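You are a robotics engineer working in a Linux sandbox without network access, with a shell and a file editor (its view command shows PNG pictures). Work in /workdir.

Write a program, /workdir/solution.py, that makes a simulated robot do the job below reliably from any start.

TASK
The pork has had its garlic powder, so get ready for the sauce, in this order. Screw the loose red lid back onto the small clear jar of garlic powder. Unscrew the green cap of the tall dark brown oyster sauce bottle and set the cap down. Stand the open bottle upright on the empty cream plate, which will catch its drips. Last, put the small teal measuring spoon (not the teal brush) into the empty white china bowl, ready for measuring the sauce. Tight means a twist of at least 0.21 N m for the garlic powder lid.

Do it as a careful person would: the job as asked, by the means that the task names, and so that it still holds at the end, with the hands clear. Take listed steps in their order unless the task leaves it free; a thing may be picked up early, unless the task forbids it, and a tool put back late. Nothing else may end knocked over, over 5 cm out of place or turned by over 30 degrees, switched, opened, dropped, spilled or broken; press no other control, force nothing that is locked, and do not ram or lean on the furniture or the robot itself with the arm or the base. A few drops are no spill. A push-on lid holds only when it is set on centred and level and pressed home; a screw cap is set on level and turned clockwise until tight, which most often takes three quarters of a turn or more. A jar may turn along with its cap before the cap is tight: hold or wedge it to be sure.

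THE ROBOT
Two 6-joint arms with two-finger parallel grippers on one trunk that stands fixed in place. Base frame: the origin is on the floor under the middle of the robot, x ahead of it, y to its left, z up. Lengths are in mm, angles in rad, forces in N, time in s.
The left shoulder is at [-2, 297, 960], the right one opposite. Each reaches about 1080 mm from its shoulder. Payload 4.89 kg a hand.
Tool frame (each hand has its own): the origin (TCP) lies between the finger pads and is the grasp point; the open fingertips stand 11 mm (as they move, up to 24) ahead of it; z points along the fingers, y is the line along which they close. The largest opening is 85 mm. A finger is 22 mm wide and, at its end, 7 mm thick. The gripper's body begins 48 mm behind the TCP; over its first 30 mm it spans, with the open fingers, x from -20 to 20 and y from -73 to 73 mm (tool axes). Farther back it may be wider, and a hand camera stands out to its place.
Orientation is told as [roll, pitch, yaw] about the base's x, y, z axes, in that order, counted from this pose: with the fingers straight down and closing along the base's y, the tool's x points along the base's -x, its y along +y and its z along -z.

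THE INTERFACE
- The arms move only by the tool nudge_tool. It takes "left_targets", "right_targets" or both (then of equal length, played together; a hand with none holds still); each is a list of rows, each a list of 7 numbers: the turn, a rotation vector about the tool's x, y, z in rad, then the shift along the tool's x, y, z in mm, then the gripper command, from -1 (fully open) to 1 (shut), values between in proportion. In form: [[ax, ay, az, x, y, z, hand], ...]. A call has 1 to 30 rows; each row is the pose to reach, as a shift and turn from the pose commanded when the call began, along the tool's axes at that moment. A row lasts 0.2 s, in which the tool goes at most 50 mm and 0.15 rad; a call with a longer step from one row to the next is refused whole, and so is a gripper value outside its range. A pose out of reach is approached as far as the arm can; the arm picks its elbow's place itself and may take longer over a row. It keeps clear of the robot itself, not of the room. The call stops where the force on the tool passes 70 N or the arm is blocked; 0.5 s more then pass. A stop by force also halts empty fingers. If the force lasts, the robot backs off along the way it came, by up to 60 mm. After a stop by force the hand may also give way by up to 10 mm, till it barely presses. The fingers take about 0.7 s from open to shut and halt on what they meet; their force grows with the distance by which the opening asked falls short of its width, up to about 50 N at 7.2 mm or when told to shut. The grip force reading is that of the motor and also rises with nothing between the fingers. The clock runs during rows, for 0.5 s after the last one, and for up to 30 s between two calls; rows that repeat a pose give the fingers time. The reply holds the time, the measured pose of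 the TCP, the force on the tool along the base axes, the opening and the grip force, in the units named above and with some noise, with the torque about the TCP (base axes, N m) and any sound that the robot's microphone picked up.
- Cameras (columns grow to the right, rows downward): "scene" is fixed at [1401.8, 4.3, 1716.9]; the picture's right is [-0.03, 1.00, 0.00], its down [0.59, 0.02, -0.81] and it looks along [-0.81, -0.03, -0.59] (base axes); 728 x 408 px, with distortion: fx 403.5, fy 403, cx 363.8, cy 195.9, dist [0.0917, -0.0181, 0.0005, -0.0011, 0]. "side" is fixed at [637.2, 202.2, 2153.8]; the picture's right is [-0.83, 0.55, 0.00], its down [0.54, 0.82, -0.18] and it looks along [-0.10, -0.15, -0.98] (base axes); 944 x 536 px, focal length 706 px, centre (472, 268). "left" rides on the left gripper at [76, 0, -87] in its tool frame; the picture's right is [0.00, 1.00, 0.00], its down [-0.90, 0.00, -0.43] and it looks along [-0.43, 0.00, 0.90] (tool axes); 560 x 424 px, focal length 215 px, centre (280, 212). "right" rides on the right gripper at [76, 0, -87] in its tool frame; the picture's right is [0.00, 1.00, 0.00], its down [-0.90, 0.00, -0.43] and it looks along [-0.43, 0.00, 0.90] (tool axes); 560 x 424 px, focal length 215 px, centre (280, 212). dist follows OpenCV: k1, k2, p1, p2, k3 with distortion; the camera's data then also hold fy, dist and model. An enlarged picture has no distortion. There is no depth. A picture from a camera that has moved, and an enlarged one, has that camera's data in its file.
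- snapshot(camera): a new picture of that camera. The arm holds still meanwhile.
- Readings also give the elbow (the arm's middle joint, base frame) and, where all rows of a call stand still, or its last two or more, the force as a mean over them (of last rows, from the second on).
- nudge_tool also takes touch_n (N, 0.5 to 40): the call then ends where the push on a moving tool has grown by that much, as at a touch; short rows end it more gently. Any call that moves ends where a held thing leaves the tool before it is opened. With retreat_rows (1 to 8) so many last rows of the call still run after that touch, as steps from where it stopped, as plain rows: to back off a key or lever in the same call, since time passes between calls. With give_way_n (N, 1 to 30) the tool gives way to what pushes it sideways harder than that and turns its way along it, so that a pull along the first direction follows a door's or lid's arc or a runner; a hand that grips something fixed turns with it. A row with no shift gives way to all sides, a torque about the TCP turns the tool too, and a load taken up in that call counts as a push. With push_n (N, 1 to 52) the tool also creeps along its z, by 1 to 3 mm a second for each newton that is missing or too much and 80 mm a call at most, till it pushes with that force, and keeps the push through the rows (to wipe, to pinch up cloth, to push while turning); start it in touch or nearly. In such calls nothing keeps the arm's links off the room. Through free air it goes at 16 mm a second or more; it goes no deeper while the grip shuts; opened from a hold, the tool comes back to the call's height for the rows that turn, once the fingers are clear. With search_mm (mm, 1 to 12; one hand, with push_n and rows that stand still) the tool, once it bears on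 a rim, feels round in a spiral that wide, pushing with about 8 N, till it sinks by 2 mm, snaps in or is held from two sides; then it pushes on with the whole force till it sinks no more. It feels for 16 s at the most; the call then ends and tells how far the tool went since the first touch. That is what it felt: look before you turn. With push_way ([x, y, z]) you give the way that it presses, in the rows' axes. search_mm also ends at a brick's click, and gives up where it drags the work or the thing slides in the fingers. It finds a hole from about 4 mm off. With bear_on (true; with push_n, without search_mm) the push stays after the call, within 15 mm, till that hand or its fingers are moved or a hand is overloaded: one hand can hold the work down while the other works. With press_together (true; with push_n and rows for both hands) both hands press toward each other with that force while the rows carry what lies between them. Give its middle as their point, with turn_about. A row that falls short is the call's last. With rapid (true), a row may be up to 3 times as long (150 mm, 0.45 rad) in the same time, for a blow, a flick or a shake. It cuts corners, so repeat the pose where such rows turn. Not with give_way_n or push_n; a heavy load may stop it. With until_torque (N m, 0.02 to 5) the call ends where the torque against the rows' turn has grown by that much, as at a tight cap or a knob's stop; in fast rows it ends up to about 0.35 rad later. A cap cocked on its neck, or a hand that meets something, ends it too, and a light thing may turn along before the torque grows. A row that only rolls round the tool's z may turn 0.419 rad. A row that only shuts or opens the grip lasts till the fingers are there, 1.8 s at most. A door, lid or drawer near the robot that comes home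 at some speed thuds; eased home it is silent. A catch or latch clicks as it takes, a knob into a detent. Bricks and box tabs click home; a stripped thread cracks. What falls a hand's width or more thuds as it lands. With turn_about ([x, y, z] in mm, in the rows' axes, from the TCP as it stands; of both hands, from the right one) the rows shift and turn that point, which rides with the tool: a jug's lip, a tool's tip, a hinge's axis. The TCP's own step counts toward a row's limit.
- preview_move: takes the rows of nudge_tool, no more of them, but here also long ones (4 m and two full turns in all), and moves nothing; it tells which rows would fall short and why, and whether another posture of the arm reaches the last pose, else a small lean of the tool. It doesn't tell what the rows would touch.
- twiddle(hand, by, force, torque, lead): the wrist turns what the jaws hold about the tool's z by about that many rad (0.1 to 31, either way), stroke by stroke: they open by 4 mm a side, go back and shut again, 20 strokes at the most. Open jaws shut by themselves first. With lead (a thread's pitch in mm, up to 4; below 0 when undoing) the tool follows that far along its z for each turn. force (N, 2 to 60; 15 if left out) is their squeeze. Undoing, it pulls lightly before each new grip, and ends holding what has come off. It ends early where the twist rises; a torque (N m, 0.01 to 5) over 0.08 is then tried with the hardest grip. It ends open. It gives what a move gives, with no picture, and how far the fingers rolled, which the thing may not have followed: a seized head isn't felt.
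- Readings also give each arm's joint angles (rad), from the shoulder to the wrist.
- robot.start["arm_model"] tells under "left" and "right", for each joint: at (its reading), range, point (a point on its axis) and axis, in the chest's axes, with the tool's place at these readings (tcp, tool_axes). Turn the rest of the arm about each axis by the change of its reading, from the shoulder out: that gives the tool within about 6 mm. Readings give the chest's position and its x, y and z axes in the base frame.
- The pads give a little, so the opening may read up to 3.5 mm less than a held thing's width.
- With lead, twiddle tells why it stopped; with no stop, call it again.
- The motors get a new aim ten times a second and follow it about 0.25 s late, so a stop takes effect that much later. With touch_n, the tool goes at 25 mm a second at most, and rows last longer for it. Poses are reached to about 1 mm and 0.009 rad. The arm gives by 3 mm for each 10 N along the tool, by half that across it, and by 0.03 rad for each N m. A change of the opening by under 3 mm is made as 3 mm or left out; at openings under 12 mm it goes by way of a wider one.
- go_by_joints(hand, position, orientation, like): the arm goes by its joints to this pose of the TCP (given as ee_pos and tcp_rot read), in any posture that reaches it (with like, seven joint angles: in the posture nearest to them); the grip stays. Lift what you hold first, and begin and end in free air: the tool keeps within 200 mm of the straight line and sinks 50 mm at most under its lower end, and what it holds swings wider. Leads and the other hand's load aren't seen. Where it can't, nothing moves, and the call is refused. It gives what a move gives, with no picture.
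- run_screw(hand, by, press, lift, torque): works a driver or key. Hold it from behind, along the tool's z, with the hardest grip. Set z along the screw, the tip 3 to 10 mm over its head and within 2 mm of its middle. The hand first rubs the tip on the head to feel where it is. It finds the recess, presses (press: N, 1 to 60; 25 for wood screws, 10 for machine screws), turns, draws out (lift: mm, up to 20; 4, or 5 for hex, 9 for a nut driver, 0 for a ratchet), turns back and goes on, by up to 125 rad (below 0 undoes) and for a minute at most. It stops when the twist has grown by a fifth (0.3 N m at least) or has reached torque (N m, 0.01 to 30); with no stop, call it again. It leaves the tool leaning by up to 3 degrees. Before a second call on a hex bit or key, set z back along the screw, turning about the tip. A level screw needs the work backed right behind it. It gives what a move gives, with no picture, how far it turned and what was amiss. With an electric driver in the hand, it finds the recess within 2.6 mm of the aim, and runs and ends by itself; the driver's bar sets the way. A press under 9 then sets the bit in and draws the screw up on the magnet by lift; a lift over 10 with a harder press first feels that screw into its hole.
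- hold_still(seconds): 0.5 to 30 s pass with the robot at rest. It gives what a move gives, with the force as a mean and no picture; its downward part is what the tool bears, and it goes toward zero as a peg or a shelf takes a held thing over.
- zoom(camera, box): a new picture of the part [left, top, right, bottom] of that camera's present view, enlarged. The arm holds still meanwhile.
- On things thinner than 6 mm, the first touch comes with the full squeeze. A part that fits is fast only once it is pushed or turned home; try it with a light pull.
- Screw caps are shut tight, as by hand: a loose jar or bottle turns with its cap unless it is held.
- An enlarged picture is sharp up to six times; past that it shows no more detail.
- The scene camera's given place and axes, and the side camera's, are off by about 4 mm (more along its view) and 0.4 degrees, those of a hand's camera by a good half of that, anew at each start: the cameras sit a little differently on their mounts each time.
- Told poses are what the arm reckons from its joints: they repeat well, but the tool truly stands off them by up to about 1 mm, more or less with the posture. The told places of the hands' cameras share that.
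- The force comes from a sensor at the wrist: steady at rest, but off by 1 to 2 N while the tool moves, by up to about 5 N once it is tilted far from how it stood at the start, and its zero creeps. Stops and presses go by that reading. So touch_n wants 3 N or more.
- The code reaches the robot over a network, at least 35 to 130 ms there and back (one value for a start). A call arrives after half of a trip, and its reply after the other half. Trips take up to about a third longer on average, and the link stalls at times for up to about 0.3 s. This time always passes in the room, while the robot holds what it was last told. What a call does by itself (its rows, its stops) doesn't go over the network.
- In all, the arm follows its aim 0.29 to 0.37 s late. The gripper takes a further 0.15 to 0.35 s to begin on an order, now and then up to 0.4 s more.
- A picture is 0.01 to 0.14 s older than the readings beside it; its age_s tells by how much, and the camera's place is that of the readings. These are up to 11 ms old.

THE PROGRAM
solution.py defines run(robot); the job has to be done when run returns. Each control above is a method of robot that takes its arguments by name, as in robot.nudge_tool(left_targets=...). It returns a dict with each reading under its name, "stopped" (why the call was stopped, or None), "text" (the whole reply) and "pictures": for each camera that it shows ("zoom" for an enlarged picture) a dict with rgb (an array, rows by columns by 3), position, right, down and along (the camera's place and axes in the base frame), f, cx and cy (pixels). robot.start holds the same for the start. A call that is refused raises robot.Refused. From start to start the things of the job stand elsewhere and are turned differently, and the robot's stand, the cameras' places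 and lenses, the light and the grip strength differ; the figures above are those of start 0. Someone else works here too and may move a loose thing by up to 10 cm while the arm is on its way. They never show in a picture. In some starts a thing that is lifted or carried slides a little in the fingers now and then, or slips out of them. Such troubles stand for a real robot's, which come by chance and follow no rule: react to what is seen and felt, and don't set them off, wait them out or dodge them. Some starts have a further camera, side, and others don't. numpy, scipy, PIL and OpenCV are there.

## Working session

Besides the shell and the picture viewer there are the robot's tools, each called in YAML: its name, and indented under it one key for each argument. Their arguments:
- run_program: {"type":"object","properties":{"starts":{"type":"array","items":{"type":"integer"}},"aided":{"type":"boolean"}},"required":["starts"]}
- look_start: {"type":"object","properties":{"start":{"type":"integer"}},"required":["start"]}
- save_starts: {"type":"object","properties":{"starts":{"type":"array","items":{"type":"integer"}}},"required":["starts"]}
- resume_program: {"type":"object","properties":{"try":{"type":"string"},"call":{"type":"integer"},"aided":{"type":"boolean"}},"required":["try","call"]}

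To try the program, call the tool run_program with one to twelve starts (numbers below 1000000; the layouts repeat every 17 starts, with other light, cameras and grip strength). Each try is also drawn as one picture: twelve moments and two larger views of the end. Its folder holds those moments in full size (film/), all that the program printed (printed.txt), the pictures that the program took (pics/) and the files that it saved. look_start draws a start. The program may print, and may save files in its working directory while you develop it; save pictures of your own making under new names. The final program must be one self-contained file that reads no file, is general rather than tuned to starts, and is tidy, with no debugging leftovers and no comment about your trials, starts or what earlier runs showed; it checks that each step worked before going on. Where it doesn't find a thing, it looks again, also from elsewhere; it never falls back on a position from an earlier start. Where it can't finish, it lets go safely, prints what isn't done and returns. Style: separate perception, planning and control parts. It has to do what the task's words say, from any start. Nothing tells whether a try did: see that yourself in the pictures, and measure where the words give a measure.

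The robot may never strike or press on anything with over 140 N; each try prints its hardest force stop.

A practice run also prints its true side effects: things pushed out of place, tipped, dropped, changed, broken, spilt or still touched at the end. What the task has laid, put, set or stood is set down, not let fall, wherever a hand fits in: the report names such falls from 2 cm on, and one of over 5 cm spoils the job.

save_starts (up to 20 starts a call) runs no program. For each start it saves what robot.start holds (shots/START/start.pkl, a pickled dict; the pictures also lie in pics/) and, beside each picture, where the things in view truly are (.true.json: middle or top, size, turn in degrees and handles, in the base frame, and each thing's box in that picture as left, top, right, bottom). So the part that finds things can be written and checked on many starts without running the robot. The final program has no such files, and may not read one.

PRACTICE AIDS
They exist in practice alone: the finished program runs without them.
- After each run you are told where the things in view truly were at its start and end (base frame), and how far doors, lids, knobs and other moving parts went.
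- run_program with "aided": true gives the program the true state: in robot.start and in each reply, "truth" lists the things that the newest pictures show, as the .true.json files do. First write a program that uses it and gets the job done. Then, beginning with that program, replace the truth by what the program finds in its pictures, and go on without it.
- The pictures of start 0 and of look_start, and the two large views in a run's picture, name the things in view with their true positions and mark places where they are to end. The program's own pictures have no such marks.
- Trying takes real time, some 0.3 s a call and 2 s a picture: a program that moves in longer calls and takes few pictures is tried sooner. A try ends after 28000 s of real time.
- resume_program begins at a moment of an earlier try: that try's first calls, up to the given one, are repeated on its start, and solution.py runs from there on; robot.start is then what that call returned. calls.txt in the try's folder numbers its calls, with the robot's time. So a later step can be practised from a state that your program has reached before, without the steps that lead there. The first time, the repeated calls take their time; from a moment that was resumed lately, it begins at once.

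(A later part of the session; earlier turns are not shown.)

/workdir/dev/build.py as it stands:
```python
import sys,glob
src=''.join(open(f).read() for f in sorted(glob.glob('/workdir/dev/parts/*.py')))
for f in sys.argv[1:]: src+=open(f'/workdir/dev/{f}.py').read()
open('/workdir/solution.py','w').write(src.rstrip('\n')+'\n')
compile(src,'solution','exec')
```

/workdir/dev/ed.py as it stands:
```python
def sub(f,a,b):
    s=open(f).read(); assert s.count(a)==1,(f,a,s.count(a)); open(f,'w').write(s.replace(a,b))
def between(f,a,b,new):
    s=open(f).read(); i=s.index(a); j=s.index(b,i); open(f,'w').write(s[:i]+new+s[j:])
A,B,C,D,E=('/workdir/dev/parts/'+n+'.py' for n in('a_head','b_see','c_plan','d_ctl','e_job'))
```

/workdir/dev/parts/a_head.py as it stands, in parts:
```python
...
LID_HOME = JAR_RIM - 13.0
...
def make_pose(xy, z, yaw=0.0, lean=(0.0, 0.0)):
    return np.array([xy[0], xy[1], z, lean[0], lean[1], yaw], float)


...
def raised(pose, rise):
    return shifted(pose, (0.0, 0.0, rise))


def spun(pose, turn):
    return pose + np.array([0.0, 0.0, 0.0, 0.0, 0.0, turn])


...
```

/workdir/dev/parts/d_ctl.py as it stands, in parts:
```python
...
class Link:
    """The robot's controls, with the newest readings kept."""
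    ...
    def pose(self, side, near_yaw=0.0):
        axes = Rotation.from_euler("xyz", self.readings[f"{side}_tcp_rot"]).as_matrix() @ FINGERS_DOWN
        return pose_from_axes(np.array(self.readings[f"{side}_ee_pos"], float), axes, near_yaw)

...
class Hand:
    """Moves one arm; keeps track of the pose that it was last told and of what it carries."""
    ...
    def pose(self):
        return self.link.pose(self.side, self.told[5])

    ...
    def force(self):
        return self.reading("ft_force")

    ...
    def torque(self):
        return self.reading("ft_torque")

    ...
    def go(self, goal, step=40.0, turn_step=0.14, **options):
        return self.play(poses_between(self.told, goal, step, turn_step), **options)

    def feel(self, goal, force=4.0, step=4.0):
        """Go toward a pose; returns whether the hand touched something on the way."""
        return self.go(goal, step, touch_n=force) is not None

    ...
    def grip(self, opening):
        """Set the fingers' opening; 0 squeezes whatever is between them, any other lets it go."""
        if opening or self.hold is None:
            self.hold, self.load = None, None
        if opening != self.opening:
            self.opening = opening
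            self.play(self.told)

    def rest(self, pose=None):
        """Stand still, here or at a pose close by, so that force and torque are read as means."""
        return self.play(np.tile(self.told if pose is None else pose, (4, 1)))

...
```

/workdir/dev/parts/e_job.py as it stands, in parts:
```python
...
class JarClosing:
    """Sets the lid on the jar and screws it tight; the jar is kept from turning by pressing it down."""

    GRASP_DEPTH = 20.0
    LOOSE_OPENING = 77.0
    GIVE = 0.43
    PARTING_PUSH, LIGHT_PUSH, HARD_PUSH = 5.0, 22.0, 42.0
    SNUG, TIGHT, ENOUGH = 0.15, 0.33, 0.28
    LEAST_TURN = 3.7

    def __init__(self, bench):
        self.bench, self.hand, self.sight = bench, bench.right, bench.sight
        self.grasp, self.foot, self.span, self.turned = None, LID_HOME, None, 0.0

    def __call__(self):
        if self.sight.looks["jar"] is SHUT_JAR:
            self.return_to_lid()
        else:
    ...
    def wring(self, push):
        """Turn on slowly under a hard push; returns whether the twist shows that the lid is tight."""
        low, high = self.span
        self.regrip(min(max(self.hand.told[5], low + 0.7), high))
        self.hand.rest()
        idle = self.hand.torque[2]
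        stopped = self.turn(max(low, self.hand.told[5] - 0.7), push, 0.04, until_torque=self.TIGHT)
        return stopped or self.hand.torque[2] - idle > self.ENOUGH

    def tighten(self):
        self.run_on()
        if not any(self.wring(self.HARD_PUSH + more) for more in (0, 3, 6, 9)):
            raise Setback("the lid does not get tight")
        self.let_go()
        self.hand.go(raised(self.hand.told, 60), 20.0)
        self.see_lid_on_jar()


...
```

View /workdir/runs/027_start206/film.png

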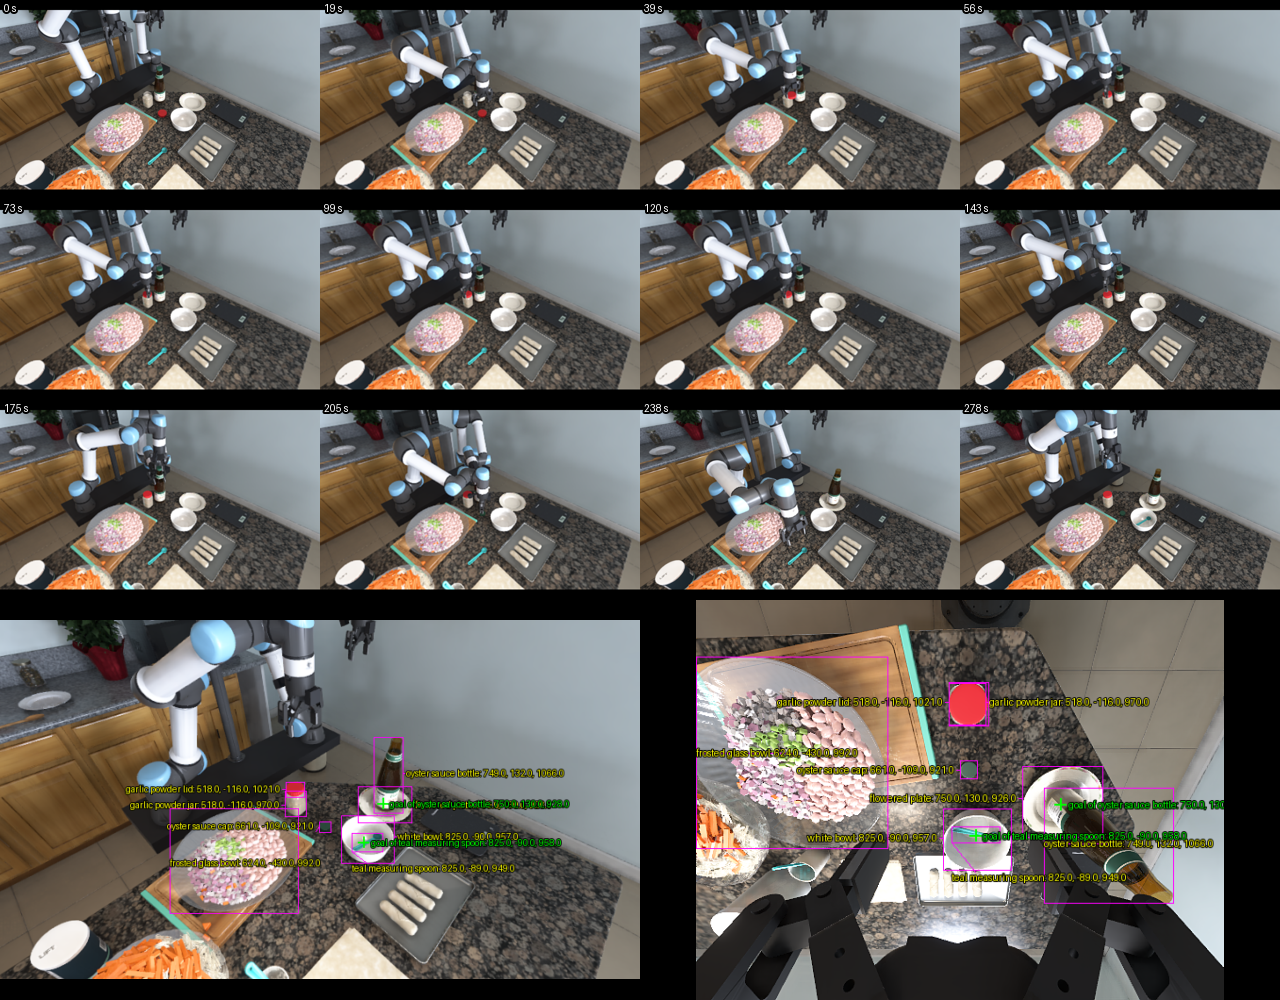

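```bash
cd /workdir && cat dev/x_tight.py; cat runs/027_start206/printed.txt; tail -3 runs/027_start206/calls.txt; awk '{printf "%s:%s ", $1, substr($4,1,1)}' runs/027_start206/calls.txt
```

```text
def run(robot):
    spy=Spy(robot); link=Link(spy); h=Hand(link,'right',None); h.opening=0
    p=h.told.copy()
    def show(tag): 
        T=spy.truth; print(tag,round(np.degrees(h.pose[5]-p[5]),1),'Tz',h.torque[2],'Fz',h.force[2],'lid',T.get(TN['lid'],{}).get('yaw'),'jar',T.get(TN['jar'],{}).get('yaw'),[l for l in link.readings['text'].split('\n') if 'sound' in l or 'crack' in l])
    link.call('snapshot',camera='right')
    q=raised(p,-22); h.go(q,5.); show('press')
    for i in range(1,7): h.go(spun(q,0.025*i)); show('ccw')
    for i in range(5,-12,-1): h.go(spun(q,0.03*i)); show('cw')
    for i in range(-10,0): h.go(spun(q,0.03*i)); show('ccw')
    h.go(make_pose(p,p[2],h.told[5]),5.); h.grip(77); h.go(raised(h.told,60))
    # what happens out of reach
    r=link.call('nudge_tool',right_targets=h.rows(poses_between(h.told,shifted(h.told,(600,0,250)),45,.1))); print(r['text'])
    r=link.call('nudge_tool',right_targets=[[0,0,0,0,0,0,-1]]); print(r['right_ee_pos'],r['stopped'])
    r=link.call('nudge_tool',right_targets=[[0,0,0,0,0,-0,-1],[0,0,0,0,0,20,-1]]); print(r['right_ee_pos'],r['stopped'])
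173 274.6 s snapshot
174 276.9 s nudge_tool
175 277.8 s nudge_tool
1:s 2:n 3:n 4:s 5:s 6:s 7:n 8:z 9:n 10:n 11:z 12:n 13:n 14:z 15:s 16:s 17:s 18:n 19:z 20:n 21:z 22:n 23:n 24:n 25:n 26:z 27:z 28:n 29:z 30:n 31:n 32:n 33:n 34:n 35:z 36:n 37:n 38:n 39:n 40:n 41:n 42:n 43:n 44:n 45:n 46:n 47:n 48:n 49:n 50:n 51:n 52:n 53:n 54:n 55:n 56:n 57:n 58:n 59:n 60:n 61:n 62:n 63:n 64:n 65:n 66:n 67:n 68:n 69:n 70:n 71:n 72:n 73:n 74:n 75:n 76:n 77:n 78:n 79:n 80:n 81:n 82:n 83:n 84:n 85:n 86:n 87:n 88:n 89:n 90:n 91:n 92:n 93:n 94:n 95:z 96:n 97:s 98:s 99:s 100:n 101:z 102:n 103:z 104:n 105:n 106:n 107:z 108:n 109:n 110:n 111:n 112:n 113:n 114:n 115:n 116:n 117:n 118:n 119:n 120:n 121:n 122:s 123:n 124:n 125:n 126:n 127:n 128:z 129:n 130:z 131:n 132:n 133:n 134:n 135:n 136:n 137:n 138:n 139:z 140:n 141:n 142:n 143:n 144:s 145:s 146:s 147:n 148:n 149:n 150:n 151:s 152:s 153:s 154:z 155:n 156:n 157:z 158:n 159:n 160:n 161:n 162:n 163:n 164:n 165:z 166:n 167:n 168:n 169:n 170:n 171:n 172:z 173:s 174:n 175:n 
```

```bash
cd /workdir && cat > dev/x_tight2.py <<'E'


def run(robot):
    link=Link(robot); h=Hand(link,'right',None)
    def truth():
        T={}
        for c in ('right','scene'):
            for x in robot.snapshot(camera=c).get('truth') or []: T[x['name']]=x
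        return T
    T=truth(); lid=np.array(T['garlic powder lid']['centre']); b=np.array(T['oyster sauce bottle']['centre'])
    h.grip(77); h.go(make_pose(lid,1200,0.0)); h.go(make_pose(lid,1075,0.0))
    v=robot.snapshot(camera='right')
    h.feel(make_pose(lid,LID_HOME+20,0.0),5.0); h.grip(0); h.rest(); idle=h.torque[2]
    q=raised(h.told,-21); h.go(q,5.); h.rest(); print('press',h.force[2],'Tz',h.torque[2]-idle)
    out=[]
    for i in range(1,13): h.go(spun(q,0.02*i)); h.rest(); out.append(round(float(h.torque[2]-idle),2))
    print('undoing twist',out)
    h.go(make_pose(lid,LID_HOME+19,h.told[5]),5.); h.grip(77); h.go(raised(h.told,80))
    U=truth(); print({k:(T[k].get('yaw'),U[k].get('yaw')) for k in ('garlic powder lid','garlic powder jar') if k in T and k in U})
E
python3 dev/build.py x_tight2
```

```text
(no output)
```

resume_program:
  try: "runs/027_start206"
  call: 175
  aided: true

```text
start 206: the program ran to its end; ended at 324 s after 40 calls; force stops 0; side effects: none; picture: runs/028_start206/film.png
truly, at the start (base frame, mm): garlic powder jar middle [517.0, -116.0, 970.0], turned -85.0 degrees; oyster sauce bottle middle [544.0, -17.0, 1061.0], turned 101.0 degrees; flowered plate middle [750.0, 130.0, 926.0], turned 90.0 degrees; teal measuring spoon middle [856.0, -357.0, 917.0], turned -96.0 degrees; white bowl middle [825.0, -90.0, 957.0], turned 90.0 degrees; oyster sauce cap middle [544.0, -17.0, 1204.0], turned 101.0 degrees
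truly, at the end (base frame, mm): garlic powder jar middle [517.0, -116.0, 970.0], turned -77.0 degrees; oyster sauce bottle middle [749.0, 132.0, 1066.0], turned 101.0 degrees; flowered plate middle [750.0, 130.0, 926.0], turned 90.0 degrees; teal measuring spoon middle [825.0, -89.0, 949.0], turned -103.0 degrees; white bowl middle [825.0, -90.0, 957.0], turned 90.0 degrees; garlic powder lid middle [517.0, -116.0, 1021.0], turned -152.0 degrees; oyster sauce cap middle [661.0, -109.0, 921.0], turned 11.0 degrees; frosted glass bowl middle [624.0, -430.0, 992.0], turned 90.0 degrees; cutting board middle [566.0, -422.0, 922.0], turned 98.0 degrees
truly, parts that move: kitchen scale tare button slides from 0 (shut) to 2 (open) mm: -0 at the start, -0 to -0 on the way, -0 at the end
press 48.0 Tz -0.01
undoing twist [-0.16, -0.14, -0.16, -0.16, -0.15, -0.15, -0.1, -0.17, -0.14, -0.14, -0.13, -0.11]
{'garlic powder lid': (-166.0, -152.0), 'garlic powder jar': (-84.0, -77.0)}
```

resume_program:
  try: "runs/027_start210"
  call: 168
  aided: true

```text
start 210: the program ran to its end; ended at 342 s after 40 calls; force stops 0; side effects: none; picture: runs/029_start210/film.png
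truly, at the start (base frame, mm): garlic powder jar middle [456.0, 60.0, 970.0], turned -146.0 degrees; oyster sauce bottle middle [570.0, 90.0, 1061.0], turned 90.0 degrees; flowered plate middle [750.0, 230.0, 926.0], turned 90.0 degrees; teal measuring spoon middle [809.0, -294.0, 917.0], turned -93.0 degrees; white bowl middle [825.0, 10.0, 957.0], turned 90.0 degrees; oyster sauce cap middle [570.0, 90.0, 1204.0], turned 90.0 degrees
truly, at the end (base frame, mm): garlic powder jar middle [457.0, 63.0, 970.0], turned -137.0 degrees; oyster sauce bottle middle [744.0, 228.0, 1066.0], turned 89.0 degrees; flowered plate middle [750.0, 230.0, 926.0], turned 90.0 degrees; teal measuring spoon middle [808.0, 10.0, 952.0], turned -4.0 degrees; white bowl middle [825.0, 10.0, 957.0], turned 90.0 degrees; garlic powder lid middle [457.0, 63.0, 1021.0], turned -85.0 degrees; oyster sauce cap middle [665.0, -8.0, 921.0], turned -24.0 degrees; cutting board middle [566.0, -322.0, 922.0], turned 99.0 degrees; frosted glass bowl middle [624.0, -330.0, 992.0], turned 90.0 degrees
truly, parts that move: kitchen scale tare button slides from 0 (shut) to 2 (open) mm: -0 at the start, -0 to -0 on the way, -0 at the end
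press 44.2 Tz -0.02
undoing twist [-0.16, -0.15, -0.16, -0.19, -0.14, -0.17, -0.13, -0.14, -0.18, -0.15, -0.17, -0.14]
{'garlic powder lid': (-98.0, -85.0), 'garlic powder jar': (-145.0, -137.0)}
```

resume_program:
  try: "runs/027_start207"
  call: 137
  aided: true

```text
start 207: the program ran to its end; ended at 275 s after 40 calls; force stops 0; side effects: none; picture: runs/030_start207/film.png
truly, at the start (base frame, mm): garlic powder jar middle [496.0, -72.0, 970.0], turned -167.0 degrees; oyster sauce bottle middle [541.0, 46.0, 1061.0], turned 25.0 degrees; flowered plate middle [750.0, 180.0, 926.0], turned 90.0 degrees; teal measuring spoon middle [875.0, -309.0, 917.0], turned -115.0 degrees; white bowl middle [825.0, -40.0, 957.0], turned 90.0 degrees; oyster sauce cap middle [541.0, 46.0, 1204.0], turned 25.0 degrees
truly, at the end (base frame, mm): garlic powder jar middle [496.0, -71.0, 970.0], turned -158.0 degrees; oyster sauce bottle middle [744.0, 184.0, 1066.0], turned 27.0 degrees; flowered plate middle [750.0, 180.0, 926.0], turned 90.0 degrees; teal measuring spoon middle [830.0, -33.0, 952.0], turned -116.0 degrees; white bowl middle [825.0, -40.0, 957.0], turned 90.0 degrees; garlic powder lid middle [496.0, -71.0, 1021.0], turned -37.0 degrees; oyster sauce cap middle [662.0, -62.0, 921.0], turned -90.0 degrees; frosted glass bowl middle [624.0, -380.0, 992.0], turned 90.0 degrees; cutting board middle [566.0, -372.0, 922.0], turned 99.0 degrees
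truly, parts that move: kitchen scale tare button slides from 0 (shut) to 2 (open) mm: -0 at the start, -0 to -0 on the way, -0 at the end
press 48.5 Tz -0.01
undoing twist [-0.15, -0.14, -0.17, -0.13, -0.22, -0.14, -0.15, -0.17, -0.12, -0.13, -0.13, -0.13]
{'garlic powder lid': (-51.0, -37.0), 'garlic powder jar': (-167.0, -158.0)}
```

```bash
cd /workdir && cat > dev/x_tight2.py <<'E'


def run(robot):
    link=Link(robot); h=Hand(link,'right',None); T={}
    def truth():
        for c in ('right','scene'):
            for x in robot.snapshot(camera=c).get('truth') or []: T[x['name']]=x
    def show(tag):
        for x in link.readings.get('truth') or []: T[x['name']]=x
        a,b=T['garlic powder lid']['yaw'],T['garlic powder jar']['yaw']
        print(tag,'hand',round(np.degrees(h.pose[5]),1),'Tz',round(h.torque[2]-idle,2),'Fz',h.force[2],'lid',a,'jar',b,'rel',a-b)
    truth(); lid=np.array(T['garlic powder lid']['centre'])
    h.grip(77); h.go(make_pose(lid,1200,0.0)); h.go(make_pose(lid,1075,0.0))
    h.feel(make_pose(lid,LID_HOME+20,0.0),5.0); h.grip(0); h.rest(); idle=h.torque[2]; truth(); show('gripped')
    q=raised(h.told,-21); h.go(q,5.); show('press')
    for i in range(1,4): h.go(spun(q,-0.025*i)); show('cw')
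    for i in range(2): h.rest(); show('rest')
    for i in range(-2,6): h.go(spun(q,0.03*i)); show('ccw')
    for i in range(4,-8,-1): h.go(spun(q,0.03*i)); show('cw')
    h.go(make_pose(lid,LID_HOME+19,h.told[5]),5.); h.grip(77); h.go(raised(h.told,80))
E
python3 dev/build.py x_tight2
```

```text
(no output)
```

resume_program:
  try: "runs/027_start206"
  call: 175
  aided: true

```text
start 206: the program ran to its end; ended at 317 s after 39 calls; force stops 0; side effects: none; picture: runs/031_start206/film.png
truly, at the start (base frame, mm): garlic powder jar middle [517.0, -116.0, 970.0], turned -85.0 degrees; oyster sauce bottle middle [544.0, -17.0, 1061.0], turned 101.0 degrees; flowered plate middle [750.0, 130.0, 926.0], turned 90.0 degrees; teal measuring spoon middle [856.0, -357.0, 917.0], turned -96.0 degrees; white bowl middle [825.0, -90.0, 957.0], turned 90.0 degrees; oyster sauce cap middle [544.0, -17.0, 1204.0], turned 101.0 degrees
truly, at the end (base frame, mm): garlic powder jar middle [517.0, -116.0, 970.0], turned -88.0 degrees; oyster sauce bottle middle [749.0, 132.0, 1066.0], turned 101.0 degrees; flowered plate middle [750.0, 130.0, 926.0], turned 90.0 degrees; teal measuring spoon middle [825.0, -89.0, 949.0], turned -103.0 degrees; white bowl middle [825.0, -90.0, 957.0], turned 90.0 degrees; garlic powder lid middle [517.0, -116.0, 1021.0], turned -178.0 degrees; oyster sauce cap middle [661.0, -109.0, 921.0], turned 11.0 degrees; frosted glass bowl middle [624.0, -430.0, 992.0], turned 90.0 degrees; cutting board middle [566.0, -422.0, 922.0], turned 98.0 degrees
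gripped hand 0.0 Tz 0.0 Fz 0.5 lid -166.0 jar -84.0 rel -82.0
press hand 0.0 Tz -0.01 Fz 47.3 lid -166.0 jar -84.0 rel -82.0
cw hand -0.5 Tz 0.28 Fz 47.1 lid -167.0 jar -84.0 rel -83.0
cw hand -2.1 Tz 0.32 Fz 46.6 lid -168.0 jar -84.0 rel -84.0
cw hand -3.5 Tz 0.36 Fz 46.4 lid -169.0 jar -85.0 rel -84.0
rest hand -3.8 Tz 0.18 Fz 46.2 lid -170.0 jar -85.0 rel -85.0
rest hand -4.0 Tz 0.09 Fz 46.3 lid -170.0 jar -85.0 rel -85.0
ccw hand -3.9 Tz -0.23 Fz 46.3 lid -170.0 jar -85.0 rel -85.0
ccw hand -2.3 Tz -0.4 Fz 46.2 lid -168.0 jar -85.0 rel -83.0
ccw hand -0.4 Tz -0.36 Fz 46.3 lid -166.0 jar -85.0 rel -81.0
ccw hand 1.1 Tz -0.38 Fz 46.3 lid -165.0 jar -84.0 rel -81.0
ccw hand 3.1 Tz -0.31 Fz 46.4 lid -163.0 jar -84.0 rel -79.0
ccw hand 4.6 Tz -0.29 Fz 46.5 lid -161.0 jar -84.0 rel -77.0
ccw hand 6.4 Tz -0.28 Fz 46.8 lid -160.0 jar -83.0 rel -77.0
ccw hand 8.0 Tz -0.25 Fz 46.3 lid -158.0 jar -83.0 rel -75.0
cw hand 7.5 Tz 0.2 Fz 45.9 lid -158.0 jar -83.0 rel -75.0
cw hand 5.9 Tz 0.21 Fz 46.2 lid -160.0 jar -83.0 rel -77.0
cw hand 4.1 Tz 0.23 Fz 45.8 lid -162.0 jar -84.0 rel -78.0
cw hand 2.5 Tz 0.24 Fz 46.1 lid -163.0 jar -84.0 rel -79.0
cw hand 0.7 Tz 0.27 Fz 45.8 lid -165.0 jar -84.0 rel -81.0
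cw hand -0.9 Tz 0.28 Fz 45.8 lid -167.0 jar -84.0 rel -83.0
cw hand -2.5 Tz 0.31 Fz 45.8 lid -169.0 jar -85.0 rel -84.0
cw hand -4.1 Tz 0.32 Fz 46.1 lid -170.0 jar -85.0 rel -85.0
cw hand -5.8 Tz 0.34 Fz 45.8 lid -172.0 jar -85.0 rel -87.0
cw hand -7.8 Tz 0.34 Fz 45.6 lid -174.0 jar -86.0 rel -88.0
cw hand -9.3 Tz 0.35 Fz 45.7 lid -175.0 jar -86.0 rel -89.0
cw hand -11.0 Tz 0.36 Fz 44.9 lid -177.0 jar -86.0 rel -91.0
```

```bash
cd /workdir && python3 - <<'E'
s=open('dev/x_tight2.py').read()
a=s.index("    for i in range(1,4)"); b=s.index("    h.go(make_pose(lid,LID_HOME+19")
s=s[:a]+'''    for i in range(1,9): h.go(spun(q,0.03*i)); show('ccw')
    for i in range(12,33,4): h.go(spun(q,0.03*i),turn_step=0.03); show('ccw')
    for i in range(28,11,-4): h.go(spun(q,0.03*i),turn_step=0.03); show('cw')
    for i in range(10,-17,-2): h.go(spun(q,0.03*i),turn_step=0.03); show('cw')
'''+s[b:]
s=s.replace("print(tag,'hand',round(np.degrees(h.pose[5]),1),'Tz',round(h.torque[2]-idle,2),'Fz',h.force[2],'lid',a,'jar',b,'rel',a-b)","T.setdefault('r0',a-b); print(tag,f'{a-b-T[\"r0\"]:.0f}:{h.torque[2]-idle:.2f}',end=' | ')")
open('dev/x_tight2.py','w').write(s)
E
python3 dev/build.py x_tight2
```

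```text
(no output)
```

resume_program:
  try: "runs/027_start210"
  call: 168
  aided: true

```text
start 210: the program ran to its end; ended at 352 s after 47 calls; force stops 0; side effects: none; picture: runs/032_start210/film.png
truly, at the start (base frame, mm): garlic powder jar middle [456.0, 60.0, 970.0], turned -146.0 degrees; oyster sauce bottle middle [570.0, 90.0, 1061.0], turned 90.0 degrees; flowered plate middle [750.0, 230.0, 926.0], turned 90.0 degrees; teal measuring spoon middle [809.0, -294.0, 917.0], turned -93.0 degrees; white bowl middle [825.0, 10.0, 957.0], turned 90.0 degrees; oyster sauce cap middle [570.0, 90.0, 1204.0], turned 90.0 degrees
truly, at the end (base frame, mm): garlic powder jar middle [458.0, 63.0, 970.0], turned -163.0 degrees; oyster sauce bottle middle [744.0, 228.0, 1066.0], turned 89.0 degrees; flowered plate middle [750.0, 230.0, 926.0], turned 90.0 degrees; teal measuring spoon middle [808.0, 10.0, 952.0], turned -4.0 degrees; white bowl middle [825.0, 10.0, 957.0], turned 90.0 degrees; garlic powder lid middle [458.0, 63.0, 1021.0], turned -126.0 degrees; oyster sauce cap middle [665.0, -8.0, 921.0], turned -24.0 degrees; cutting board middle [566.0, -322.0, 922.0], turned 99.0 degrees; frosted glass bowl middle [624.0, -330.0, 992.0], turned 90.0 degrees
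gripped 0:0.00 | press 0:0.00 | ccw 0:-0.35 | ccw 2:-0.33 | ccw 3:-0.31 | ccw 5:-0.30 | ccw 6:-0.27 | ccw 7:-0.25 | ccw 9:-0.22 | ccw 11:-0.21 | ccw 17:-0.11 | ccw 24:-0.09 | ccw 31:-0.10 | ccw 38:-0.09 | ccw 44:-0.09 | ccw 50:-0.10 | cw 44:0.06 | cw 37:0.07 | cw 31:0.06 | cw 24:0.07 | cw 17:0.09 | cw 14:0.14 | cw 11:0.17 | cw 7:0.21 | cw 5:0.25 | cw 2:0.32 | cw -2:0.35 | cw -4:0.40 | cw -8:0.38 | cw -10:0.46 | cw -10:0.54 | cw -10:0.56 | cw -10:0.56 | cw -10:0.52 | cw -10:0.57 |
```

resume_program:
  try: "runs/027_start207"
  call: 137
  aided: true

```text
start 207: the program ran to its end; ended at 284 s after 47 calls; force stops 0; side effects: none; picture: runs/033_start207/film.png
truly, at the start (base frame, mm): garlic powder jar middle [496.0, -72.0, 970.0], turned -167.0 degrees; oyster sauce bottle middle [541.0, 46.0, 1061.0], turned 25.0 degrees; flowered plate middle [750.0, 180.0, 926.0], turned 90.0 degrees; teal measuring spoon middle [875.0, -309.0, 917.0], turned -115.0 degrees; white bowl middle [825.0, -40.0, 957.0], turned 90.0 degrees; oyster sauce cap middle [541.0, 46.0, 1204.0], turned 25.0 degrees
truly, at the end (base frame, mm): garlic powder jar middle [497.0, -70.0, 970.0], turned 175.0 degrees; oyster sauce bottle middle [744.0, 184.0, 1066.0], turned 27.0 degrees; flowered plate middle [750.0, 180.0, 926.0], turned 90.0 degrees; teal measuring spoon middle [830.0, -33.0, 952.0], turned -116.0 degrees; white bowl middle [825.0, -40.0, 957.0], turned 90.0 degrees; garlic powder lid middle [497.0, -70.0, 1021.0], turned -79.0 degrees; oyster sauce cap middle [662.0, -62.0, 921.0], turned -90.0 degrees; frosted glass bowl middle [624.0, -380.0, 992.0], turned 90.0 degrees; cutting board middle [566.0, -372.0, 922.0], turned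 99.0 degrees
gripped 0:0.00 | press 0:0.00 | ccw 1:-0.34 | ccw 3:-0.33 | ccw 3:-0.34 | ccw 5:-0.30 | ccw 7:-0.30 | ccw 7:-0.28 | ccw 9:-0.25 | ccw 11:-0.20 | ccw 18:-0.13 | ccw 24:-0.10 | ccw 31:-0.10 | ccw 38:-0.09 | ccw 45:-0.10 | ccw 51:-0.08 | cw 45:0.06 | cw 38:0.05 | cw 31:0.06 | cw 24:0.07 | cw 18:0.09 | cw 14:0.13 | cw 11:0.19 | cw 9:0.19 | cw 5:0.26 | cw 2:0.28 | cw 0:0.33 | cw -4:0.38 | cw -7:0.38 | cw -8:0.55 | cw -9:0.59 | cw -8:0.57 | cw -9:0.52 | cw -369:0.55 | cw -368:0.57 |
```

```bash
cd /workdir/dev && python3 - <<'E'
from ed import *
sub(E,"5.0, 22.0, 42.0","5.0, 22.0, 44.0")
sub(E,"SNUG, TIGHT, ENOUGH = 0.15, 0.33, 0.28","SNUG, TIGHT, ENOUGH = 0.15, 0.42, 0.36")
sub(E,"    LEAST_TURN = 3.7\n","    LEAST_TURN, LAST_STROKE = 3.7, 0.6\n")
sub(E,"low + 0.7), high))","low + self.LAST_STROKE), high))")
sub(E,"self.hand.told[5] - 0.7), push, 0.04","self.hand.told[5] - self.LAST_STROKE), push, 0.04")
sub(E,"for more in (0, 3, 6, 9)","for more in (0, 0, 2, 4, 6)")
E
cd /workdir && python3 dev/build.py hooks dev_run && python3 -c "print([n%17 for n in range(212,224)])"
```

```text
[8, 9, 10, 11, 12, 13, 14, 15, 16, 0, 1, 2]
```

run_program:
  starts: [212,213,214,215,216,217,218,219,220,221,222,223]

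```text
start 212: the program ran to its end; ended at 249 s after 138 calls; force stops 0; side effects: none; picture: runs/034_start212/film.png
truly, at the start (base frame, mm): garlic powder jar middle [540.0, -65.0, 970.0], turned 131.0 degrees; oyster sauce bottle middle [496.0, 53.0, 1061.0], turned 82.0 degrees; flowered plate middle [750.0, 180.0, 926.0], turned 90.0 degrees; teal measuring spoon middle [809.0, -388.0, 917.0], turned -105.0 degrees; white bowl middle [825.0, -40.0, 957.0], turned 90.0 degrees; oyster sauce cap middle [496.0, 53.0, 1204.0], turned 82.0 degrees
truly, at the end (base frame, mm): garlic powder jar middle [542.0, -64.0, 970.0], turned 133.0 degrees; oyster sauce bottle middle [750.0, 181.0, 1066.0], turned 82.0 degrees; flowered plate middle [750.0, 180.0, 926.0], turned 90.0 degrees; teal measuring spoon middle [827.0, -33.0, 948.0], turned 14.0 degrees; white bowl middle [828.0, -35.0, 957.0], turned 88.0 degrees; garlic powder lid middle [542.0, -64.0, 1021.0], turned -178.0 degrees; oyster sauce cap middle [661.0, -61.0, 921.0], turned -13.0 degrees; frosted glass bowl middle [624.0, -380.0, 992.0], turned 90.0 degrees
truly, parts that move: kitchen scale tare button slides from 0 (shut) to 2 (open) mm: -0 at the start, -0 to -0 on the way, -0 at the end
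calls 138 t 248.7

start 213: the program ran to its end; ended at 266 s after 151 calls; force stops 0; side effects: none; picture: runs/034_start213/film.png
truly, at the start (base frame, mm): garlic powder jar middle [505.0, -6.0, 970.0], turned -9.0 degrees; oyster sauce bottle middle [545.0, 97.0, 1061.0], turned -12.0 degrees; flowered plate middle [750.0, 230.0, 926.0], turned 90.0 degrees; teal measuring spoon middle [813.0, -224.0, 917.0], turned -84.0 degrees; white bowl middle [825.0, 10.0, 957.0], turned 90.0 degrees; oyster sauce cap middle [545.0, 97.0, 1204.0], turned -12.0 degrees
truly, at the end (base frame, mm): garlic powder jar middle [506.0, -4.0, 970.0], turned -8.0 degrees; oyster sauce bottle middle [756.0, 227.0, 1066.0], turned -12.0 degrees; flowered plate middle [750.0, 230.0, 926.0], turned 90.0 degrees; teal measuring spoon middle [813.0, 13.0, 953.0], turned -12.0 degrees; white bowl middle [825.0, 10.0, 957.0], turned 90.0 degrees; garlic powder lid middle [506.0, -4.0, 1021.0], turned -81.0 degrees; frosted glass bowl middle [624.0, -330.0, 992.0], turned 90.0 degrees; oyster sauce cap middle [661.0, -9.0, 921.0], turned -127.0 degrees; cutting board middle [566.0, -322.0, 922.0], turned 99.0 degrees
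truly, parts that move: kitchen scale tare button slides from 0 (shut) to 2 (open) mm: -0 at the start, -0 to -0 on the way, -0 at the end
calls 151 t 265.6

start 214: the program ran to its end; ended at 246 s after 137 calls; force stops 0; side effects: none; picture: runs/034_start214/film.png
truly, at the start (base frame, mm): garlic powder jar middle [468.0, -55.0, 970.0], turned 140.0 degrees; oyster sauce bottle middle [571.0, 51.0, 1061.0], turned -90.0 degrees; flowered plate middle [750.0, 180.0, 926.0], turned 90.0 degrees; teal measuring spoon middle [837.0, -385.0, 917.0], turned -115.0 degrees; white bowl middle [825.0, -40.0, 957.0], turned 90.0 degrees; oyster sauce cap middle [571.0, 51.0, 1204.0], turned -90.0 degrees
truly, at the end (base frame, mm): garlic powder jar middle [468.0, -54.0, 970.0], turned 138.0 degrees; oyster sauce bottle middle [743.0, 182.0, 1066.0], turned -90.0 degrees; flowered plate middle [750.0, 180.0, 926.0], turned 90.0 degrees; teal measuring spoon middle [809.0, -35.0, 951.0], turned -13.0 degrees; white bowl middle [825.0, -40.0, 957.0], turned 90.0 degrees; garlic powder lid middle [468.0, -54.0, 1021.0], turned -82.0 degrees; oyster sauce cap middle [658.0, -61.0, 921.0], turned 155.0 degrees; frosted glass bowl middle [624.0, -380.0, 992.0], turned 90.0 degrees
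truly, parts that move: kitchen scale tare button slides from 0 (shut) to 2 (open) mm: -0 at the start, -0 to -0 on the way, -0 at the end
calls 137 t 245.8

start 215: the program ran to its end; ended at 241 s after 141 calls; force stops 0; side effects: none; picture: runs/034_start215/film.png
truly, at the start (base frame, mm): garlic powder jar middle [464.0, -44.0, 970.0], turned 7.0 degrees; oyster sauce bottle middle [573.0, 66.0, 1061.0], turned -131.0 degrees; flowered plate middle [750.0, 180.0, 926.0], turned 90.0 degrees; teal measuring spoon middle [855.0, -370.0, 917.0], turned 27.0 degrees; white bowl middle [825.0, -40.0, 957.0], turned 90.0 degrees; oyster sauce cap middle [573.0, 66.0, 1204.0], turned -131.0 degrees
truly, at the end (base frame, mm): garlic powder jar middle [464.0, -44.0, 970.0], turned 8.0 degrees; oyster sauce bottle middle [742.0, 180.0, 1066.0], turned -131.0 degrees; flowered plate middle [750.0, 180.0, 926.0], turned 90.0 degrees; teal measuring spoon middle [826.0, -38.0, 949.0], turned 39.0 degrees; white bowl middle [825.0, -40.0, 957.0], turned 90.0 degrees; garlic powder lid middle [464.0, -44.0, 1021.0], turned -90.0 degrees; oyster sauce cap middle [661.0, -61.0, 921.0], turned 122.0 degrees; frosted glass bowl middle [624.0, -380.0, 992.0], turned 90.0 degrees
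calls 141 t 240.5

start 216: the program ran to its end; ended at 284 s after 165 calls; force stops 0; side effects: none; picture: runs/034_start216/film.png
truly, at the start (base frame, mm): garlic powder jar middle [435.0, -65.0, 970.0], turned 105.0 degrees; oyster sauce bottle middle [468.0, 50.0, 1061.0], turned 34.0 degrees; flowered plate middle [700.0, 230.0, 926.0], turned 90.0 degrees; teal measuring spoon middle [763.0, -263.0, 917.0], turned -75.0 degrees; white bowl middle [775.0, 10.0, 957.0], turned 90.0 degrees; oyster sauce cap middle [468.0, 50.0, 1204.0], turned 34.0 degrees; frosted glass bowl middle [574.0, -330.0, 992.0], turned 90.0 degrees
truly, at the end (base frame, mm): garlic powder jar middle [436.0, -65.0, 970.0], turned 103.0 degrees; oyster sauce bottle middle [694.0, 233.0, 1066.0], turned 34.0 degrees; flowered plate middle [700.0, 230.0, 926.0], turned 90.0 degrees; teal measuring spoon middle [757.0, 12.0, 951.0], turned -8.0 degrees; white bowl middle [774.0, 10.0, 957.0], turned 90.0 degrees; garlic powder lid middle [436.0, -65.0, 1021.0], turned -58.0 degrees; frosted glass bowl middle [574.0, -330.0, 992.0], turned 90.0 degrees; oyster sauce cap middle [607.0, -10.0, 921.0], turned -80.0 degrees; cutting board middle [516.0, -322.0, 922.0], turned 99.0 degrees
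truly, parts that move: kitchen scale tare button slides from 0 (shut) to 2 (open) mm: -0 at the start, -0 to -0 on the way, -0 at the end
!! [133] the fingers missed the spoon
calls 165 t 284.3

start 217: the program ran to its end; ended at 255 s after 158 calls; force stops 0; side effects: none; picture: runs/034_start217/film.png
truly, at the start (base frame, mm): garlic powder jar middle [557.0, -65.0, 970.0], turned 96.0 degrees; oyster sauce bottle middle [585.0, 51.0, 1061.0], turned -74.0 degrees; flowered plate middle [800.0, 180.0, 926.0], turned 90.0 degrees; teal measuring spoon middle [964.0, -325.0, 917.0], turned -97.0 degrees; white bowl middle [875.0, -40.0, 957.0], turned 90.0 degrees; oyster sauce cap middle [585.0, 51.0, 1204.0], turned -74.0 degrees
truly, at the end (base frame, mm): garlic powder jar middle [558.0, -65.0, 970.0], turned 94.0 degrees; oyster sauce bottle middle [793.0, 182.0, 1066.0], turned -74.0 degrees; flowered plate middle [800.0, 180.0, 926.0], turned 90.0 degrees; teal measuring spoon middle [885.0, -32.0, 954.0], turned -137.0 degrees; white bowl middle [875.0, -40.0, 957.0], turned 90.0 degrees; garlic powder lid middle [558.0, -65.0, 1021.0], turned -74.0 degrees; oyster sauce cap middle [711.0, -60.0, 921.0], turned 172.0 degrees; frosted glass bowl middle [674.0, -380.0, 992.0], turned 90.0 degrees
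truly, parts that move: kitchen scale tare button slides from 0 (shut) to 2 (open) mm: -0 at the start, -0 to -0 on the way, -0 at the end
!! [102] what the left hand held has slipped out
calls 158 t 255.3

start 218: the program ran to its end; ended at 270 s after 146 calls; force stops 0; side effects: none; picture: runs/034_start218/film.png
truly, at the start (base frame, mm): garlic powder jar middle [545.0, -55.0, 970.0], turned -164.0 degrees; oyster sauce bottle middle [620.0, 40.0, 1061.0], turned 90.0 degrees; flowered plate middle [800.0, 180.0, 926.0], turned 90.0 degrees; teal measuring spoon middle [890.0, -293.0, 917.0], turned -164.0 degrees; white bowl middle [875.0, -40.0, 957.0], turned 90.0 degrees; oyster sauce cap middle [620.0, 40.0, 1204.0], turned 90.0 degrees
truly, at the end (base frame, mm): garlic powder jar middle [546.0, -55.0, 970.0], turned -166.0 degrees; oyster sauce bottle middle [800.0, 180.0, 1066.0], turned 91.0 degrees; flowered plate middle [800.0, 180.0, 926.0], turned 90.0 degrees; teal measuring spoon middle [883.0, -31.0, 955.0], turned -128.0 degrees; white bowl middle [875.0, -40.0, 957.0], turned 90.0 degrees; garlic powder lid middle [546.0, -55.0, 1021.0], turned -73.0 degrees; oyster sauce cap middle [711.0, -64.0, 921.0], turned -21.0 degrees; frosted glass bowl middle [674.0, -380.0, 992.0], turned 90.0 degrees
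truly, parts that move: kitchen scale tare button slides from 0 (shut) to 2 (open) mm: -0 at the start, -0 to -0 on the way, -0 at the end
calls 146 t 269.5

start 219: the program ran to its end; ended at 257 s after 144 calls; force stops 0; side effects: none; picture: runs/034_start219/film.png
truly, at the start (base frame, mm): garlic powder jar middle [485.0, -65.0, 970.0], turned 105.0 degrees; oyster sauce bottle middle [539.0, 67.0, 1061.0], turned -163.0 degrees; flowered plate middle [750.0, 230.0, 926.0], turned 90.0 degrees; teal measuring spoon middle [858.0, -246.0, 917.0], turned -38.0 degrees; white bowl middle [825.0, 10.0, 957.0], turned 90.0 degrees; oyster sauce cap middle [539.0, 67.0, 1204.0], turned -163.0 degrees
truly, at the end (base frame, mm): garlic powder jar middle [486.0, -65.0, 970.0], turned 103.0 degrees; oyster sauce bottle middle [745.0, 233.0, 1066.0], turned -164.0 degrees; flowered plate middle [750.0, 230.0, 926.0], turned 90.0 degrees; teal measuring spoon middle [825.0, 10.0, 947.0], turned -116.0 degrees; white bowl middle [825.0, 10.0, 957.0], turned 90.0 degrees; garlic powder lid middle [486.0, -65.0, 1021.0], turned -74.0 degrees; frosted glass bowl middle [624.0, -330.0, 992.0], turned 90.0 degrees; oyster sauce cap middle [659.0, -12.0, 921.0], turned 84.0 degrees; cutting board middle [566.0, -322.0, 922.0], turned 99.0 degrees
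truly, parts that move: kitchen scale tare button slides from 0 (shut) to 2 (open) mm: -0 at the start, -0 to -0 on the way, -0 at the end
calls 144 t 257.2

start 220: the program ran to its end; ended at 280 s after 168 calls; force stops 0; side effects: none; picture: runs/034_start220/film.png
truly, at the start (base frame, mm): garlic powder jar middle [445.0, 9.0, 970.0], turned 136.0 degrees; oyster sauce bottle middle [570.0, 90.0, 1061.0], turned 90.0 degrees; flowered plate middle [750.0, 230.0, 926.0], turned 90.0 degrees; teal measuring spoon middle [805.0, -301.0, 917.0], turned 82.0 degrees; white bowl middle [825.0, 10.0, 957.0], turned 90.0 degrees; oyster sauce cap middle [570.0, 90.0, 1204.0], turned 90.0 degrees
truly, at the end (base frame, mm): garlic powder jar middle [447.0, 11.0, 970.0], turned 137.0 degrees; oyster sauce bottle middle [751.0, 229.0, 1066.0], turned 91.0 degrees; flowered plate middle [750.0, 230.0, 926.0], turned 90.0 degrees; teal measuring spoon middle [830.0, 15.0, 952.0], turned 41.0 degrees; white bowl middle [825.0, 10.0, 957.0], turned 90.0 degrees; garlic powder lid middle [447.0, 11.0, 1021.0], turned -87.0 degrees; frosted glass bowl middle [624.0, -330.0, 992.0], turned 90.0 degrees; oyster sauce cap middle [657.0, -11.0, 921.0], turned -25.0 degrees; cutting board middle [566.0, -322.0, 922.0], turned 98.0 degrees
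truly, parts that move: kitchen scale tare button slides from 0 (shut) to 2 (open) mm: -0 at the start, -0 to -0 on the way, -0 at the end
!! [134] what the right hand held has slipped out
calls 168 t 280.1

start 221: the program ran to its end; ended at 257 s after 150 calls; force stops 0; side effects: none; picture: runs/034_start221/film.png
truly, at the start (base frame, mm): garlic powder jar middle [485.0, -65.0, 970.0], turned 105.0 degrees; oyster sauce bottle middle [469.0, 41.0, 1061.0], turned -1.0 degrees; flowered plate middle [750.0, 230.0, 926.0], turned 90.0 degrees; teal measuring spoon middle [854.0, -282.0, 917.0], turned 1.0 degrees; white bowl middle [825.0, 10.0, 957.0], turned 90.0 degrees; oyster sauce cap middle [469.0, 41.0, 1204.0], turned -1.0 degrees
truly, at the end (base frame, mm): garlic powder jar middle [486.0, -64.0, 970.0], turned 106.0 degrees; oyster sauce bottle middle [754.0, 230.0, 1066.0], turned -2.0 degrees; flowered plate middle [750.0, 230.0, 926.0], turned 90.0 degrees; teal measuring spoon middle [830.0, 12.0, 951.0], turned 40.0 degrees; white bowl middle [825.0, 10.0, 957.0], turned 90.0 degrees; garlic powder lid middle [486.0, -64.0, 1021.0], turned -39.0 degrees; frosted glass bowl middle [624.0, -330.0, 992.0], turned 90.0 degrees; oyster sauce cap middle [665.0, -6.0, 921.0], turned -115.0 degrees; cutting board middle [566.0, -322.0, 922.0], turned 99.0 degrees
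truly, parts that move: kitchen scale tare button slides from 0 (shut) to 2 (open) mm: -0 at the start, -0 to -0 on the way, -0 at the end
calls 150 t 256.8

start 222: the program ran to its end; ended at 227 s after 136 calls; force stops 0; side effects: none; picture: runs/034_start222/film.png
truly, at the start (base frame, mm): garlic powder jar middle [435.0, -115.0, 970.0], turned 105.0 degrees; oyster sauce bottle middle [432.0, 15.0, 1061.0], turned 94.0 degrees; flowered plate middle [700.0, 180.0, 926.0], turned 90.0 degrees; teal measuring spoon middle [788.0, -177.0, 917.0], turned 3.0 degrees; white bowl middle [775.0, -40.0, 957.0], turned 90.0 degrees; oyster sauce cap middle [432.0, 15.0, 1204.0], turned 94.0 degrees; frosted glass bowl middle [574.0, -380.0, 992.0], turned 90.0 degrees
truly, at the end (base frame, mm): garlic powder jar middle [435.0, -114.0, 970.0], turned 103.0 degrees; oyster sauce bottle middle [696.0, 184.0, 1066.0], turned 94.0 degrees; flowered plate middle [700.0, 180.0, 926.0], turned 90.0 degrees; teal measuring spoon middle [780.0, -41.0, 953.0], turned -4.0 degrees; white bowl middle [775.0, -40.0, 957.0], turned 90.0 degrees; garlic powder lid middle [435.0, -114.0, 1021.0], turned -66.0 degrees; oyster sauce cap middle [610.0, -60.0, 921.0], turned -23.0 degrees; frosted glass bowl middle [574.0, -380.0, 992.0], turned 90.0 degrees
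truly, parts that move: kitchen scale tare button slides from 0 (shut) to 2 (open) mm: -0 at the start, -0 to -0 on the way, -0 at the end
calls 136 t 226.7

start 223: the program ran to its end; ended at 298 s after 174 calls; force stops 0; side effects: none; picture: runs/034_start223/film.png
truly, at the start (base frame, mm): garlic powder jar middle [517.0, -116.0, 970.0], turned -84.0 degrees; oyster sauce bottle middle [544.0, -17.0, 1061.0], turned 101.0 degrees; flowered plate middle [750.0, 130.0, 926.0], turned 90.0 degrees; teal measuring spoon middle [857.0, -357.0, 917.0], turned -96.0 degrees; white bowl middle [825.0, -90.0, 957.0], turned 90.0 degrees; oyster sauce cap middle [544.0, -17.0, 1204.0], turned 101.0 degrees
truly, at the end (base frame, mm): garlic powder jar middle [518.0, -116.0, 970.0], turned -86.0 degrees; oyster sauce bottle middle [748.0, 131.0, 1066.0], turned 101.0 degrees; flowered plate middle [750.0, 130.0, 926.0], turned 90.0 degrees; teal measuring spoon middle [827.0, -86.0, 951.0], turned -103.0 degrees; white bowl middle [825.0, -90.0, 957.0], turned 90.0 degrees; garlic powder lid middle [518.0, -116.0, 1021.0], turned -178.0 degrees; oyster sauce cap middle [662.0, -111.0, 921.0], turned 10.0 degrees; frosted glass bowl middle [624.0, -430.0, 992.0], turned 90.0 degrees
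truly, parts that move: kitchen scale tare button slides from 0 (shut) to 2 (open) mm: -0 at the start, -0 to -0 on the way, -0 at the end
calls 174 t 297.9
```

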